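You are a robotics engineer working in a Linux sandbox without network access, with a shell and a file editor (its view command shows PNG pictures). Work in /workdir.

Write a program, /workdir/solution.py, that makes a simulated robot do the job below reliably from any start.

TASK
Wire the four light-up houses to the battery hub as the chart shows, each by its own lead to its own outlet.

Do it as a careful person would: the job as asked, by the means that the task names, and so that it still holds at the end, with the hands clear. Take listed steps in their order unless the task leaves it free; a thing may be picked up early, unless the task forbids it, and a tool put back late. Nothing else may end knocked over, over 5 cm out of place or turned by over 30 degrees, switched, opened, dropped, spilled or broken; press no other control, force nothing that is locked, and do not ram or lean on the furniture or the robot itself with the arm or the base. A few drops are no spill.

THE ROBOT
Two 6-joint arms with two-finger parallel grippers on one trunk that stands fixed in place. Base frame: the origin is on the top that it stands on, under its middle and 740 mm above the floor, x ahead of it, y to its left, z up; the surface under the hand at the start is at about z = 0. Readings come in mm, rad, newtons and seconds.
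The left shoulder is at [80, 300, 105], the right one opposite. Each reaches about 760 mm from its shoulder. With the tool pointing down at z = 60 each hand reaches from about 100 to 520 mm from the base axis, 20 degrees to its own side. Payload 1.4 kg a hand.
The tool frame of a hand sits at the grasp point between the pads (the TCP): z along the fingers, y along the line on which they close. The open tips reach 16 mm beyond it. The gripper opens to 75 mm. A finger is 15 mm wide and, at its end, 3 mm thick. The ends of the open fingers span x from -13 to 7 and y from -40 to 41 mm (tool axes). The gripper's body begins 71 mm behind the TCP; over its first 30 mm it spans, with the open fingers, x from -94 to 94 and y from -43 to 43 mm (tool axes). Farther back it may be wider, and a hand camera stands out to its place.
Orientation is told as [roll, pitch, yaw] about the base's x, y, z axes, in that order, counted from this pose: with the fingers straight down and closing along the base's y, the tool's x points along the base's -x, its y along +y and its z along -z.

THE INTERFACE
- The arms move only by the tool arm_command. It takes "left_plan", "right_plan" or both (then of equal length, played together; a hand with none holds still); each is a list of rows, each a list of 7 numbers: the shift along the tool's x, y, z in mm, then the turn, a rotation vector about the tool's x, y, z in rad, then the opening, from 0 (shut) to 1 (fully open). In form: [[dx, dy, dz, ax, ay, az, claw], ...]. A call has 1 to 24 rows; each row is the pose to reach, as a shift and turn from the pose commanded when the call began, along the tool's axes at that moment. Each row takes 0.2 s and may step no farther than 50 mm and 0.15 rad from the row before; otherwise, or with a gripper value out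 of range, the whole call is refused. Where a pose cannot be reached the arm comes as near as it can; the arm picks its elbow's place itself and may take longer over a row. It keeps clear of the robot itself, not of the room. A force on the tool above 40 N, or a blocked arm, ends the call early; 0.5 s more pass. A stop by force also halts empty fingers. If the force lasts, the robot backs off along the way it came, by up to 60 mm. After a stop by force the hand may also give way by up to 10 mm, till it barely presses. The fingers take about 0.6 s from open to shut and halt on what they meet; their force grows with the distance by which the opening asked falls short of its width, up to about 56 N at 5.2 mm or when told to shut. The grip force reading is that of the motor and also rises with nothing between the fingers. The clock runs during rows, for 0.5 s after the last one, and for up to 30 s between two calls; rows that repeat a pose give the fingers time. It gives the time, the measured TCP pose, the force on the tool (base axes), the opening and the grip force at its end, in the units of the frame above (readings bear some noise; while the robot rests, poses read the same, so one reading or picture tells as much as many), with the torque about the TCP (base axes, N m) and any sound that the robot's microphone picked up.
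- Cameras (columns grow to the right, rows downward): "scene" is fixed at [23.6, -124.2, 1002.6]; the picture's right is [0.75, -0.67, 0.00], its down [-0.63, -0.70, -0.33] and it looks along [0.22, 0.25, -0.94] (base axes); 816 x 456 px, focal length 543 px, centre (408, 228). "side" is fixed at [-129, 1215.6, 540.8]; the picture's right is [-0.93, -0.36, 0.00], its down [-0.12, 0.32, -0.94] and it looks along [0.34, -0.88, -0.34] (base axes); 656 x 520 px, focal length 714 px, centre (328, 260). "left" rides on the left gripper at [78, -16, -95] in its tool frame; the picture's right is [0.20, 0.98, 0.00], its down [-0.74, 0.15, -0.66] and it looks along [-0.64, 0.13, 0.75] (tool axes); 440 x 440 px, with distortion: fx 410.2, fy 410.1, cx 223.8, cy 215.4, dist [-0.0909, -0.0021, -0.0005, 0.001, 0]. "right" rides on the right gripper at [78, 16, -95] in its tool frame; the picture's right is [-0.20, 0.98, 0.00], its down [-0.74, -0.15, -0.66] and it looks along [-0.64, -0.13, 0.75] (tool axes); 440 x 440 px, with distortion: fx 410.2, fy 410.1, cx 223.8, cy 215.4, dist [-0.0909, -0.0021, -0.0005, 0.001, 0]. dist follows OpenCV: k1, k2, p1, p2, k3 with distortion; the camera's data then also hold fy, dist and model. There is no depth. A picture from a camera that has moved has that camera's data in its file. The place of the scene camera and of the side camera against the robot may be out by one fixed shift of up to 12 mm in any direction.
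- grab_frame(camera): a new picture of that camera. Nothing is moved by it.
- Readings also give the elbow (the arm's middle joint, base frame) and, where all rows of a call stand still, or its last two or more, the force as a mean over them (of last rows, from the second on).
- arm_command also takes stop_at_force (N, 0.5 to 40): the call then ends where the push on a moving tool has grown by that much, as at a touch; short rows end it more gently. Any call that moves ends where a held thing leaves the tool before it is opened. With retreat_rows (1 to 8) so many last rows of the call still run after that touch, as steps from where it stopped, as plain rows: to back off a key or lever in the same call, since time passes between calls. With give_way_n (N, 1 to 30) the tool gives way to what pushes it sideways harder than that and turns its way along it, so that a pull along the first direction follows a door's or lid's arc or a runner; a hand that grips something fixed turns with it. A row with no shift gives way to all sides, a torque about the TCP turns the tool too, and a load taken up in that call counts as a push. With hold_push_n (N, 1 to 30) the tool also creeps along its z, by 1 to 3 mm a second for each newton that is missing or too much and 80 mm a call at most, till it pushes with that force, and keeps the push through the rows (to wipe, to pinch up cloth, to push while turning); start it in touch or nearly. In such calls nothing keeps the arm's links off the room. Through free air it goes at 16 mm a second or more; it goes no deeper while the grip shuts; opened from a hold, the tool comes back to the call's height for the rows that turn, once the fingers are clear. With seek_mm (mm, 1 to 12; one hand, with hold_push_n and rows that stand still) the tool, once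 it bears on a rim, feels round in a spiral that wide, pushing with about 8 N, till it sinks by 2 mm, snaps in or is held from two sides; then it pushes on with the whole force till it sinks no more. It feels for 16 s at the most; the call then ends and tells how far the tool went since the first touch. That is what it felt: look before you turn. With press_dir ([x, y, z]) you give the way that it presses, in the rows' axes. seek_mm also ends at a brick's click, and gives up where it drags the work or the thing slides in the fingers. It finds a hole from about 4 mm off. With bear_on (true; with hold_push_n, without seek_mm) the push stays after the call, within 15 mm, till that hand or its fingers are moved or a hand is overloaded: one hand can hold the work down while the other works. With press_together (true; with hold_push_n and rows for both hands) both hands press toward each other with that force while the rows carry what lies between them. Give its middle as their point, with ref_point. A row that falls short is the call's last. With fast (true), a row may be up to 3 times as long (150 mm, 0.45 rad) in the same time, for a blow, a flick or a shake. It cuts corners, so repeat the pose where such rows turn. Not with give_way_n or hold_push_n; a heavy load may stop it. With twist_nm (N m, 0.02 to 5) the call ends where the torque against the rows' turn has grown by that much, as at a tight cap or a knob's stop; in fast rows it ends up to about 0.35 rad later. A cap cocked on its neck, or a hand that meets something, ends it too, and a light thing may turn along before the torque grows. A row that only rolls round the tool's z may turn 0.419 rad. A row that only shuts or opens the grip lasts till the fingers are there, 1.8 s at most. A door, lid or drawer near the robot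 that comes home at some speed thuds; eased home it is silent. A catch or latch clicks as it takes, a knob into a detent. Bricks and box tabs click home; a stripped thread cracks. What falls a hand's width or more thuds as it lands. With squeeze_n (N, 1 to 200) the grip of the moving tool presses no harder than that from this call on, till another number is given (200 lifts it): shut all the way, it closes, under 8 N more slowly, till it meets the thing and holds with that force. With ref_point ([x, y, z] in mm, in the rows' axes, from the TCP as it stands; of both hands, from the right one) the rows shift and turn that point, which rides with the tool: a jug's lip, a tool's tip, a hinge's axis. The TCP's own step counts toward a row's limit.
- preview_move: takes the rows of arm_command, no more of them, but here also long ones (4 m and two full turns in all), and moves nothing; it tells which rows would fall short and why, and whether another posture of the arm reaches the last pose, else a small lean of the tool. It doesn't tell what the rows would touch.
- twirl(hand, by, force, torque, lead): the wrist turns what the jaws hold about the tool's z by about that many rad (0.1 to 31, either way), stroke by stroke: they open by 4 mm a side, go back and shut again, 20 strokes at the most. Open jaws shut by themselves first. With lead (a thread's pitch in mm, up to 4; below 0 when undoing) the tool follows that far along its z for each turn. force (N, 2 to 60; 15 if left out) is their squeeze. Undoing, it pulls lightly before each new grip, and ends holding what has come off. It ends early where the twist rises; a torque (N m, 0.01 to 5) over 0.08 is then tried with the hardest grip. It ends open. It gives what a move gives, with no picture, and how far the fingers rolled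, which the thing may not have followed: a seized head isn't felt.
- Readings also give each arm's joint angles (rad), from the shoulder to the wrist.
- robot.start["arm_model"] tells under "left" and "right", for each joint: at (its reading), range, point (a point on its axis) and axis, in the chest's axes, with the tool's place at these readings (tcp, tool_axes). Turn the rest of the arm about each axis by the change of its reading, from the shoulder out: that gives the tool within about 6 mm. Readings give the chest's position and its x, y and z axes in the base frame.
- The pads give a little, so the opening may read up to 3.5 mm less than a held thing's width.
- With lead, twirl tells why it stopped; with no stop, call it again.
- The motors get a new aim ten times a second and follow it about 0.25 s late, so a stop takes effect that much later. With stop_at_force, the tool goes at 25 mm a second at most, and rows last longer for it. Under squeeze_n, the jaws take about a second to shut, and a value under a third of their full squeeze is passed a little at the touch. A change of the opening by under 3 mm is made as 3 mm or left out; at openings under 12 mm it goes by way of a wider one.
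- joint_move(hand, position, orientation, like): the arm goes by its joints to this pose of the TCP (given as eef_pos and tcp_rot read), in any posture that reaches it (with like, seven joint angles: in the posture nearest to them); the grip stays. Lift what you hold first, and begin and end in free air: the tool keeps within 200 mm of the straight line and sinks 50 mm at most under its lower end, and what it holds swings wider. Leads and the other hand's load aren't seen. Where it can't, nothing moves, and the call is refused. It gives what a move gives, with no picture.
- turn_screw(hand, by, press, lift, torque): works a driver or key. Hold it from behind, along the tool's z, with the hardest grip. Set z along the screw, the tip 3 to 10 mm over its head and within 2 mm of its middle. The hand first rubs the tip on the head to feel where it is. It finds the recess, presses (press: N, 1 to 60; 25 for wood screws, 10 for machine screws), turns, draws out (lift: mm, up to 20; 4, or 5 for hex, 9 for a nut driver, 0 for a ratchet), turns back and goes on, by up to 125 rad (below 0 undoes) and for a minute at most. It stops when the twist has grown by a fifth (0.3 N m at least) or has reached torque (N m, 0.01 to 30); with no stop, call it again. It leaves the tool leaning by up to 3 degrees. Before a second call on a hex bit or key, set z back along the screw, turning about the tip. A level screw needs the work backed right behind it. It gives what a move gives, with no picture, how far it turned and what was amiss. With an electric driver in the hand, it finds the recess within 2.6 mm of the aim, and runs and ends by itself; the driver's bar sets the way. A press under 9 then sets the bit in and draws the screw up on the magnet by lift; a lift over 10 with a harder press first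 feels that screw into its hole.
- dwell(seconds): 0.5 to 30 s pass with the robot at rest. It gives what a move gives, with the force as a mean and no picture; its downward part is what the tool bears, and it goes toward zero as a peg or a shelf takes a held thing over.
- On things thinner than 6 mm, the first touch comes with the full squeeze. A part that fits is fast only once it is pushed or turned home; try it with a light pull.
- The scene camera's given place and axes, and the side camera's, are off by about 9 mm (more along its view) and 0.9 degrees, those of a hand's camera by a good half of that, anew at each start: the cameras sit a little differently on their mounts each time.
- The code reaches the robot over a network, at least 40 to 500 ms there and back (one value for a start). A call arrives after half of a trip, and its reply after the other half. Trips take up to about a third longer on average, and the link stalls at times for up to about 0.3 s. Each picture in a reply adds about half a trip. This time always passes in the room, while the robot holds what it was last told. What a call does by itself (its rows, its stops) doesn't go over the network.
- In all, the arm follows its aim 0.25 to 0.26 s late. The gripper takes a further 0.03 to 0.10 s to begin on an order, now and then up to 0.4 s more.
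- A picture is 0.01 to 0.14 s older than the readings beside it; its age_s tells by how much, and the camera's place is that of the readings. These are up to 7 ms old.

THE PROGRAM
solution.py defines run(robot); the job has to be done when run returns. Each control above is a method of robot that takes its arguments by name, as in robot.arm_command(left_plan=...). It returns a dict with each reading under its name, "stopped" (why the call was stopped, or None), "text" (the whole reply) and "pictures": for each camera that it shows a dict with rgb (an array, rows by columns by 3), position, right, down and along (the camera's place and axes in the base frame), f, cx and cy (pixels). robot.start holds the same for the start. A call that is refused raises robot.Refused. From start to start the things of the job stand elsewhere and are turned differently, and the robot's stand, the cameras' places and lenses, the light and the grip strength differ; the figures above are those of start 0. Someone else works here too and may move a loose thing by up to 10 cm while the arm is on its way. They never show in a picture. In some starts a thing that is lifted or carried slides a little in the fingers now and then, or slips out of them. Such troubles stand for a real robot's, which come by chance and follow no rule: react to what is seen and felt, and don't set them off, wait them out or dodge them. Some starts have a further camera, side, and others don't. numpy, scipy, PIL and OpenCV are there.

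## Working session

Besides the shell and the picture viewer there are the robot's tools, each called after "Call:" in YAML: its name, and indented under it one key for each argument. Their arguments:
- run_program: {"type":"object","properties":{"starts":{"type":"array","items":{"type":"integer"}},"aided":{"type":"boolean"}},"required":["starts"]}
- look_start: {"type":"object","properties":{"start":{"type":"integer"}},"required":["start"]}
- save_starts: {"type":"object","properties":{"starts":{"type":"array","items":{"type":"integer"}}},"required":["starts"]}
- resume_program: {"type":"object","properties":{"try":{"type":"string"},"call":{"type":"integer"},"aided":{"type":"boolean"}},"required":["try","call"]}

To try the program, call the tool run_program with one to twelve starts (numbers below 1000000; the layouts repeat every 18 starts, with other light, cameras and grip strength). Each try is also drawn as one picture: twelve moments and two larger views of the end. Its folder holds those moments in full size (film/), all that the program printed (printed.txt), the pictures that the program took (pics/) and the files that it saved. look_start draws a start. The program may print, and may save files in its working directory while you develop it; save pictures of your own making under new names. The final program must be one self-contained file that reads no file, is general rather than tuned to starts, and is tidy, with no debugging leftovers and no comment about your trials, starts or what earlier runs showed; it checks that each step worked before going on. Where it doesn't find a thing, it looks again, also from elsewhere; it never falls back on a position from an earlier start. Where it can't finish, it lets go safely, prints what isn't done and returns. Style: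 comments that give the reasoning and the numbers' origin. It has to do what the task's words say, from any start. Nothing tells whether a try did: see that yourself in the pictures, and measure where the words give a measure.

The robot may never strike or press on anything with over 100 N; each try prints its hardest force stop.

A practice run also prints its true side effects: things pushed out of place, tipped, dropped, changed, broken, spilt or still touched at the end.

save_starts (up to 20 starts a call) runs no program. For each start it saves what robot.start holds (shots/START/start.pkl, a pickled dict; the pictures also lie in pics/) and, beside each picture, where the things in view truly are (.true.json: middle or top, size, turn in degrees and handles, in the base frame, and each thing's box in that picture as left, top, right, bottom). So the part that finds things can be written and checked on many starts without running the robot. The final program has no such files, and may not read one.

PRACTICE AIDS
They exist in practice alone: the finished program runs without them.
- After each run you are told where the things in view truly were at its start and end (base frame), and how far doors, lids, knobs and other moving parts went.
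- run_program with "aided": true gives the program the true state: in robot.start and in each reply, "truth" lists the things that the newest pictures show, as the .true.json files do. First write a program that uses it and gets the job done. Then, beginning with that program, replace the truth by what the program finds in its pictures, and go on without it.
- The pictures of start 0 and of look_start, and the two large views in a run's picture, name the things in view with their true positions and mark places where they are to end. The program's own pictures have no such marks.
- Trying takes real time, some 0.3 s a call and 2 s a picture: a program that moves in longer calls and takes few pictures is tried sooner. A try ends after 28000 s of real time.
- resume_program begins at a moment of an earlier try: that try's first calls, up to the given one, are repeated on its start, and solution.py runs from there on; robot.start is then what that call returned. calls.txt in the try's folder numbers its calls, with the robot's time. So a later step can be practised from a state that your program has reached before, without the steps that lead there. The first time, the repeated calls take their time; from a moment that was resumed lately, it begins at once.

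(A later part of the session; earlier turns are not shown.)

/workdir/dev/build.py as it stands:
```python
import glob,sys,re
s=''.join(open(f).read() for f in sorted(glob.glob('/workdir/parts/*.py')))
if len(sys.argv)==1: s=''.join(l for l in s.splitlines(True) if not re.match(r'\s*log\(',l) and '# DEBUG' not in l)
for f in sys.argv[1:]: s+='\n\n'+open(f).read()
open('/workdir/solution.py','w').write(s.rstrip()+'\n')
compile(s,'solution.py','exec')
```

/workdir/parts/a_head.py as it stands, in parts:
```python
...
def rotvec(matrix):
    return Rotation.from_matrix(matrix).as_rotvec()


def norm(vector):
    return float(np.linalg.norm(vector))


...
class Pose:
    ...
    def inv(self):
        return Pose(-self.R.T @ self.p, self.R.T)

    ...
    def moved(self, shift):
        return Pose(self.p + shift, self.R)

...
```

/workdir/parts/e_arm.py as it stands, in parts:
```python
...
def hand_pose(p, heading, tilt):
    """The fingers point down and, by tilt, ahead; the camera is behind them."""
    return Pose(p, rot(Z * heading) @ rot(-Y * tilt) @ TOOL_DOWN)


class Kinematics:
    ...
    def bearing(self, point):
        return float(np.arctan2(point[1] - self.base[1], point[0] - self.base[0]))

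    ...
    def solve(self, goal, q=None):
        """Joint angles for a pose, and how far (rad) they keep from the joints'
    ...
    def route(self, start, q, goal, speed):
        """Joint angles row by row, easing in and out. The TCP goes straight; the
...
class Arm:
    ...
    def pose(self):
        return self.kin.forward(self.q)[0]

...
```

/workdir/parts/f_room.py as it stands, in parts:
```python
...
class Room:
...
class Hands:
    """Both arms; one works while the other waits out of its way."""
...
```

View /workdir/dev/t.png

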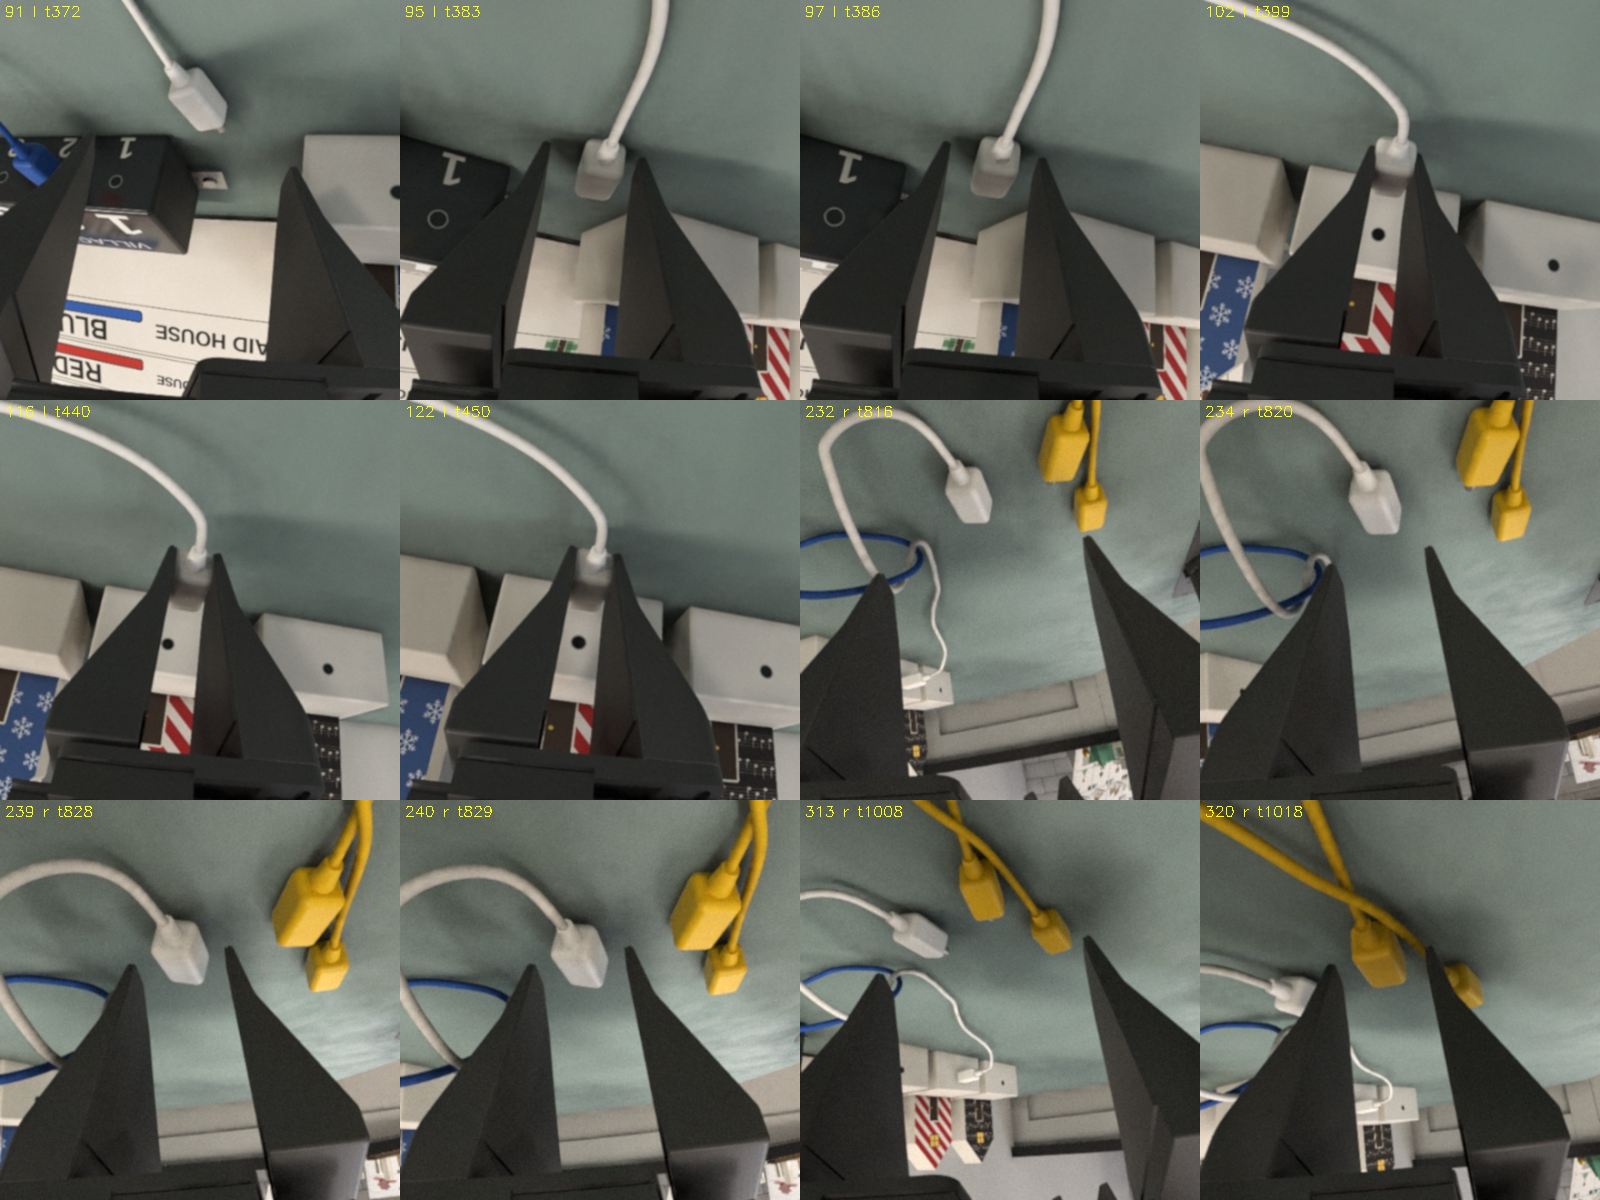

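```bash
cd /workdir
cat > dev/x_lag.py <<'E'
import pickle
def log(*a,when=True): pass
def run(robot):
    rng=np.random.default_rng(1);room=Room();hands=Hands(robot,room);D=[];P=[]
    def move(arm,goal,speed):
        q0=arm.q.copy();route=arm.kin.route(arm.pose,arm.q,goal,speed)
        turn=route[-1]-route[0] if norm(route[-1]-route[0])<.15 else route[-1]-route[max(len(route)-4,0)]
        arm.move(goal,speed)
        D.append((arm.side,q0,route[-1],turn,arm.told.solve(arm.aim,arm.q)[0],arm.q.copy()))
    for arm in hands.arms: arm.move(arm.pose.moved([-60,0,50]))
    for arm in hands.arms:
        s=np.sign(arm.kin.base[1]);n=0
        move(arm,hand_pose(arm.kin.base+[230,0,150],0,.3),200)
        while n<14:
            g=hand_pose([rng.uniform(230,345),s*rng.uniform(-40,330),rng.uniform(60,130)],0,0);h=arm.kin.bearing(g.p)+rng.uniform(-1.2,1.2)
            g=hand_pose(g.p,np.clip(h,-1.5,1.5),rng.choice([.3,.5]))
            if arm.kin.solve(g)[1]<.15: continue
            try:
                move(arm,g,200);n+=1
                for k in range(4): move(arm,g.moved(rng.normal(0,1,3)*[8,8,5]*(k<2)),60)
            except Trouble as t: print(t);n+=1
        move(arm,hand_pose(arm.kin.base+[230,80*s,190],.3*s,.35),200)
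    arm=hands.arms[0]
    print(robot.preview_move(left_plan=[[0,0,-10,0,0,0,1]]))
    g=arm.aim.inv()@hand_pose([110,-100,137],-1.2,.15)
    r=robot.preview_move(left_plan=[[*g.p,*rotvec(g.R),1]]);print(r)
    pickle.dump(D,open('lag.pkl','wb'))
E
python3 dev/build.py dev/x_lag.py
```

```text
(no output)
```

Call:
run_program:
  starts: [20,3,21,25]

```text
start 20: the program crashed; ended at 0 s after 0 calls; force stops 0; side effects: none; picture: runs/018_start20/film.png
truly, at the start (base frame, mm): yellow lead middle [158.0, -63.0, 2.0]; yellow plug middle [178.0, 84.0, 8.0], turned -109.0 degrees; yellow plug middle [215.0, 56.0, 8.0], turned -88.0 degrees; white lead middle [370.0, 280.0, 3.0]; white plug middle [306.0, 155.0, 8.0], turned -119.0 degrees; white plug middle [352.0, 148.0, 8.0], turned -108.0 degrees; red lead middle [298.0, -97.0, 2.0]; red plug middle [326.0, 48.0, 8.0], turned -104.0 degrees; red plug middle [363.0, 18.0, 8.0], turned -120.0 degrees; blue lead middle [372.0, 378.0, 2.0]; blue plug middle [340.0, 234.0, 8.0], turned -99.0 degrees; blue plug middle [385.0, 247.0, 8.0], turned -102.0 degrees; tall turned pedestal middle [405.0, -305.0, 36.0], turned 0.0 degrees; short turned pedestal middle [330.0, -315.0, 26.0], turned 0.0 degrees; lamp post middle [490.0, -298.0, 41.0], turned 0.0 degrees; gold deer middle [410.0, -392.0, 28.0], turned -95.0 degrees
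truly, at the end (base frame, mm): yellow lead middle [158.0, -63.0, 2.0]; yellow plug middle [178.0, 84.0, 8.0], turned -109.0 degrees; yellow plug middle [215.0, 56.0, 8.0], turned -88.0 degrees; white lead middle [370.0, 280.0, 3.0]; white plug middle [306.0, 155.0, 8.0], turned -119.0 degrees; white plug middle [352.0, 148.0, 8.0], turned -108.0 degrees; red lead middle [298.0, -97.0, 2.0]; red plug middle [326.0, 48.0, 8.0], turned -104.0 degrees; red plug middle [363.0, 18.0, 8.0], turned -120.0 degrees; blue lead middle [372.0, 378.0, 2.0]; blue plug middle [340.0, 234.0, 8.0], turned -99.0 degrees; blue plug middle [385.0, 247.0, 8.0], turned -102.0 degrees; tall turned pedestal middle [405.0, -305.0, 36.0], turned 0.0 degrees; short turned pedestal middle [330.0, -315.0, 26.0], turned 0.0 degrees; lamp post middle [490.0, -298.0, 41.0], turned 0.0 degrees; gold deer middle [410.0, -392.0, 28.0], turned -95.0 degrees
Traceback (most recent call last):
  File "solution.py", line 1852, in run
    for arm in hands.arms: arm.move(arm.pose.moved([-60,0,50]))
                           ~~~~~~~~^^^^^^^^^^^^^^^^^^^^^^^^^^^^
  File "solution.py", line 840, in move
    route = self.kin.route(self.pose, self.q, goal, speed)
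  File "solution.py", line 762, in route
    raise Trouble("a pose is out of reach")
<run_path>.Trouble: a pose is out of reach

start 3: the program crashed; ended at 2 s after 1 calls; force stops 0; side effects: none; picture: runs/018_start3/film.png
truly, at the start (base frame, mm): yellow lead middle [180.0, -104.0, 2.0]; yellow plug middle [237.0, 32.0, 8.0], turned -125.0 degrees; yellow plug middle [267.0, -5.0, 8.0], turned -103.0 degrees; white lead middle [312.0, 206.0, 3.0]; white plug middle [315.0, 62.0, 8.0], turned -82.0 degrees; white plug middle [356.0, 84.0, 8.0], turned -73.0 degrees; red lead middle [361.0, -146.0, 2.0]; red plug middle [322.0, -3.0, 8.0], turned -77.0 degrees; red plug middle [367.0, -14.0, 8.0], turned -93.0 degrees; blue lead middle [283.0, 344.0, 2.0]; blue plug middle [244.0, 201.0, 8.0], turned -100.0 degrees; blue plug middle [290.0, 212.0, 8.0], turned -116.0 degrees; tall turned pedestal middle [405.0, -355.0, 36.0], turned 0.0 degrees; lamp post middle [490.0, -348.0, 41.0], turned 0.0 degrees; short turned pedestal middle [330.0, -365.0, 26.0], turned 0.0 degrees; gold deer middle [410.0, -442.0, 28.0], turned -95.0 degrees
truly, at the end (base frame, mm): yellow lead middle [180.0, -104.0, 2.0]; yellow plug middle [237.0, 32.0, 8.0], turned -125.0 degrees; yellow plug middle [267.0, -5.0, 8.0], turned -103.0 degrees; white lead middle [312.0, 206.0, 3.0]; white plug middle [315.0, 62.0, 8.0], turned -82.0 degrees; white plug middle [356.0, 84.0, 8.0], turned -73.0 degrees; red lead middle [361.0, -146.0, 2.0]; red plug middle [322.0, -3.0, 8.0], turned -77.0 degrees; red plug middle [367.0, -14.0, 8.0], turned -93.0 degrees; blue lead middle [283.0, 344.0, 2.0]; blue plug middle [244.0, 201.0, 8.0], turned -100.0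 degrees; blue plug middle [290.0, 212.0, 8.0], turned -116.0 degrees; tall turned pedestal middle [405.0, -355.0, 36.0], turned 0.0 degrees; lamp post middle [490.0, -348.0, 41.0], turned 0.0 degrees; short turned pedestal middle [330.0, -365.0, 26.0], turned 0.0 degrees; gold deer middle [410.0, -442.0, 28.0], turned -95.0 degrees
Traceback (most recent call last):
  File "solution.py", line 1852, in run
    for arm in hands.arms: arm.move(arm.pose.moved([-60,0,50]))
                           ~~~~~~~~^^^^^^^^^^^^^^^^^^^^^^^^^^^^
  File "solution.py", line 840, in move
    route = self.kin.route(self.pose, self.q, goal, speed)
  File "solution.py", line 762, in route
    raise Trouble("a pose is out of reach")
<run_path>.Trouble: a pose is out of reach

start 21: the program crashed; ended at 2 s after 1 calls; force stops 0; side effects: none; picture: runs/018_start21/film.png
truly, at the start (base frame, mm): yellow lead middle [180.0, -104.0, 2.0]; yellow plug middle [237.0, 32.0, 8.0], turned -125.0 degrees; yellow plug middle [267.0, -5.0, 8.0], turned -103.0 degrees; white lead middle [312.0, 206.0, 3.0]; white plug middle [315.0, 62.0, 8.0], turned -82.0 degrees; white plug middle [356.0, 84.0, 8.0], turned -73.0 degrees; red lead middle [361.0, -146.0, 2.0]; red plug middle [322.0, -3.0, 8.0], turned -77.0 degrees; red plug middle [367.0, -14.0, 8.0], turned -93.0 degrees; blue lead middle [283.0, 344.0, 2.0]; blue plug middle [244.0, 201.0, 8.0], turned -100.0 degrees; blue plug middle [290.0, 212.0, 8.0], turned -116.0 degrees; tall turned pedestal middle [405.0, -355.0, 36.0], turned 0.0 degrees; lamp post middle [490.0, -348.0, 41.0], turned 0.0 degrees; short turned pedestal middle [330.0, -365.0, 26.0], turned 0.0 degrees; gold deer middle [410.0, -442.0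, 28.0], turned -95.0 degrees
truly, at the end (base frame, mm): yellow lead middle [180.0, -104.0, 2.0]; yellow plug middle [237.0, 32.0, 8.0], turned -125.0 degrees; yellow plug middle [267.0, -5.0, 8.0], turned -103.0 degrees; white lead middle [312.0, 206.0, 3.0]; white plug middle [315.0, 62.0, 8.0], turned -82.0 degrees; white plug middle [356.0, 84.0, 8.0], turned -73.0 degrees; red lead middle [361.0, -146.0, 2.0]; red plug middle [322.0, -3.0, 8.0], turned -77.0 degrees; red plug middle [367.0, -14.0, 8.0], turned -93.0 degrees; blue lead middle [283.0, 344.0, 2.0]; blue plug middle [244.0, 201.0, 8.0], turned -100.0 degrees; blue plug middle [290.0, 212.0, 8.0], turned -116.0 degrees; tall turned pedestal middle [405.0, -355.0, 36.0], turned 0.0 degrees; lamp post middle [490.0, -348.0, 41.0], turned 0.0 degrees; short turned pedestal middle [330.0, -365.0, 26.0], turned 0.0 degrees; gold deer middle [410.0, -442.0, 28.0], turned -95.0 degrees
Traceback (most recent call last):
  File "solution.py", line 1852, in run
    for arm in hands.arms: arm.move(arm.pose.moved([-60,0,50]))
                           ~~~~~~~~^^^^^^^^^^^^^^^^^^^^^^^^^^^^
  File "solution.py", line 840, in move
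    route = self.kin.route(self.pose, self.q, goal, speed)
  File "solution.py", line 762, in route
    raise Trouble("a pose is out of reach")
<run_path>.Trouble: a pose is out of reach

start 25: the program crashed; ended at 2 s after 1 calls; force stops 0; side effects: none; picture: runs/018_start25/film.png
truly, at the start (base frame, mm): yellow lead middle [233.0, -113.0, 2.0]; yellow plug middle [209.0, 33.0, 8.0], turned -93.0 degrees; yellow plug middle [253.0, 17.0, 8.0], turned -71.0 degrees; white lead middle [353.0, 255.0, 2.0]; white plug middle [353.0, 108.0, 8.0], turned -95.0 degrees; white plug middle [394.0, 130.0, 8.0], turned -79.0 degrees; red lead middle [371.0, -164.0, 2.0]; red plug middle [351.0, -18.0, 8.0], turned -85.0 degrees; red plug middle [395.0, -34.0, 8.0], turned -101.0 degrees; blue lead middle [262.0, 298.0, 2.0]; blue plug middle [247.0, 151.0, 8.0], turned -91.0 degrees; blue plug middle [290.0, 169.0, 8.0], turned -94.0 degrees; tall turned pedestal middle [405.0, -355.0, 36.0], turned 0.0 degrees; lamp post middle [490.0, -348.0, 41.0], turned 0.0 degrees; short turned pedestal middle [330.0, -365.0, 26.0], turned 0.0 degrees; gold deer middle [410.0, -442.0, 28.0], turned -95.0 degrees
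truly, at the end (base frame, mm): yellow lead middle [233.0, -113.0, 2.0]; yellow plug middle [209.0, 33.0, 8.0], turned -93.0 degrees; yellow plug middle [253.0, 17.0, 8.0], turned -71.0 degrees; white lead middle [353.0, 255.0, 2.0]; white plug middle [353.0, 108.0, 8.0], turned -95.0 degrees; white plug middle [394.0, 130.0, 8.0], turned -79.0 degrees; red lead middle [371.0, -164.0, 2.0]; red plug middle [351.0, -18.0, 8.0], turned -85.0 degrees; red plug middle [395.0, -34.0, 8.0], turned -101.0 degrees; blue lead middle [262.0, 298.0, 2.0]; blue plug middle [247.0, 151.0, 8.0], turned -91.0 degrees; blue plug middle [290.0, 169.0, 8.0], turned -94.0 degrees; tall turned pedestal middle [405.0, -355.0, 36.0], turned 0.0 degrees; lamp post middle [490.0, -348.0, 41.0], turned 0.0 degrees; short turned pedestal middle [330.0, -365.0, 26.0], turned 0.0 degrees; gold deer middle [410.0, -442.0, 28.0], turned -95.0 degrees
Traceback (most recent call last):
  File "solution.py", line 1852, in run
    for arm in hands.arms: arm.move(arm.pose.moved([-60,0,50]))
                           ~~~~~~~~^^^^^^^^^^^^^^^^^^^^^^^^^^^^
  File "solution.py", line 840, in move
    route = self.kin.route(self.pose, self.q, goal, speed)
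  File "solution.py", line 762, in route
    raise Trouble("a pose is out of reach")
<run_path>.Trouble: a pose is out of reach
```

```bash
cd /workdir && wc -l parts/*.py && ls dev runs | head -100
```

```text
   67 parts/a_head.py
  295 parts/b_view.py
  189 parts/c_shapes.py
  140 parts/d_find.py
  226 parts/e_arm.py
  272 parts/f_room.py
  140 parts/g_survey.py
  511 parts/h_job.py
 1840 total
dev:
ba.py
base.py
brief.sh
build.py
cal2.py
cal3.pkl
cal3.py
cal4.py
cal5.py
cal6.py
cal7.py
cal8.py
cal9.py
cal_f.py
cal_plug.py
cam.py
e1.py
ed.py
fake.py
fit.py
layouts.py
lefts.png
lib.py
o1.txt
o2.txt
plot.py
rect.py
scenes0.png
scenes1.png
scenes2.png
sheet.py
t.png
t1.py
t2.png
t2.py
t3.pkl
t3.py
t4.py
t5.py
t6.py
t7.py
t8.py
t_held.py
tile.py
x_collect.py
x_common.py
x_debug.py
x_grasp.py
x_grasp2.py
x_grasp3.py
x_lag.py
x_survey.py

runs:
002_start0
003_start0
004_start0
004_start2
005_start0
006_start0
007_start1
008_start3
008_start5
008_start6
008_start7
008_start8
009_start5
010_start3
010_start5
010_start7
011_start5
011_start7
012_start5
012_start8
013_start0
013_start1
013_start14
014_start12
014_start3
015_start0
015_start12
015_start7
016_start0
016_start3
017_start10
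017_start14
017_start18
017_start20
017_start4
017_start6
018_start20
018_start21
018_start25
018_start3
```

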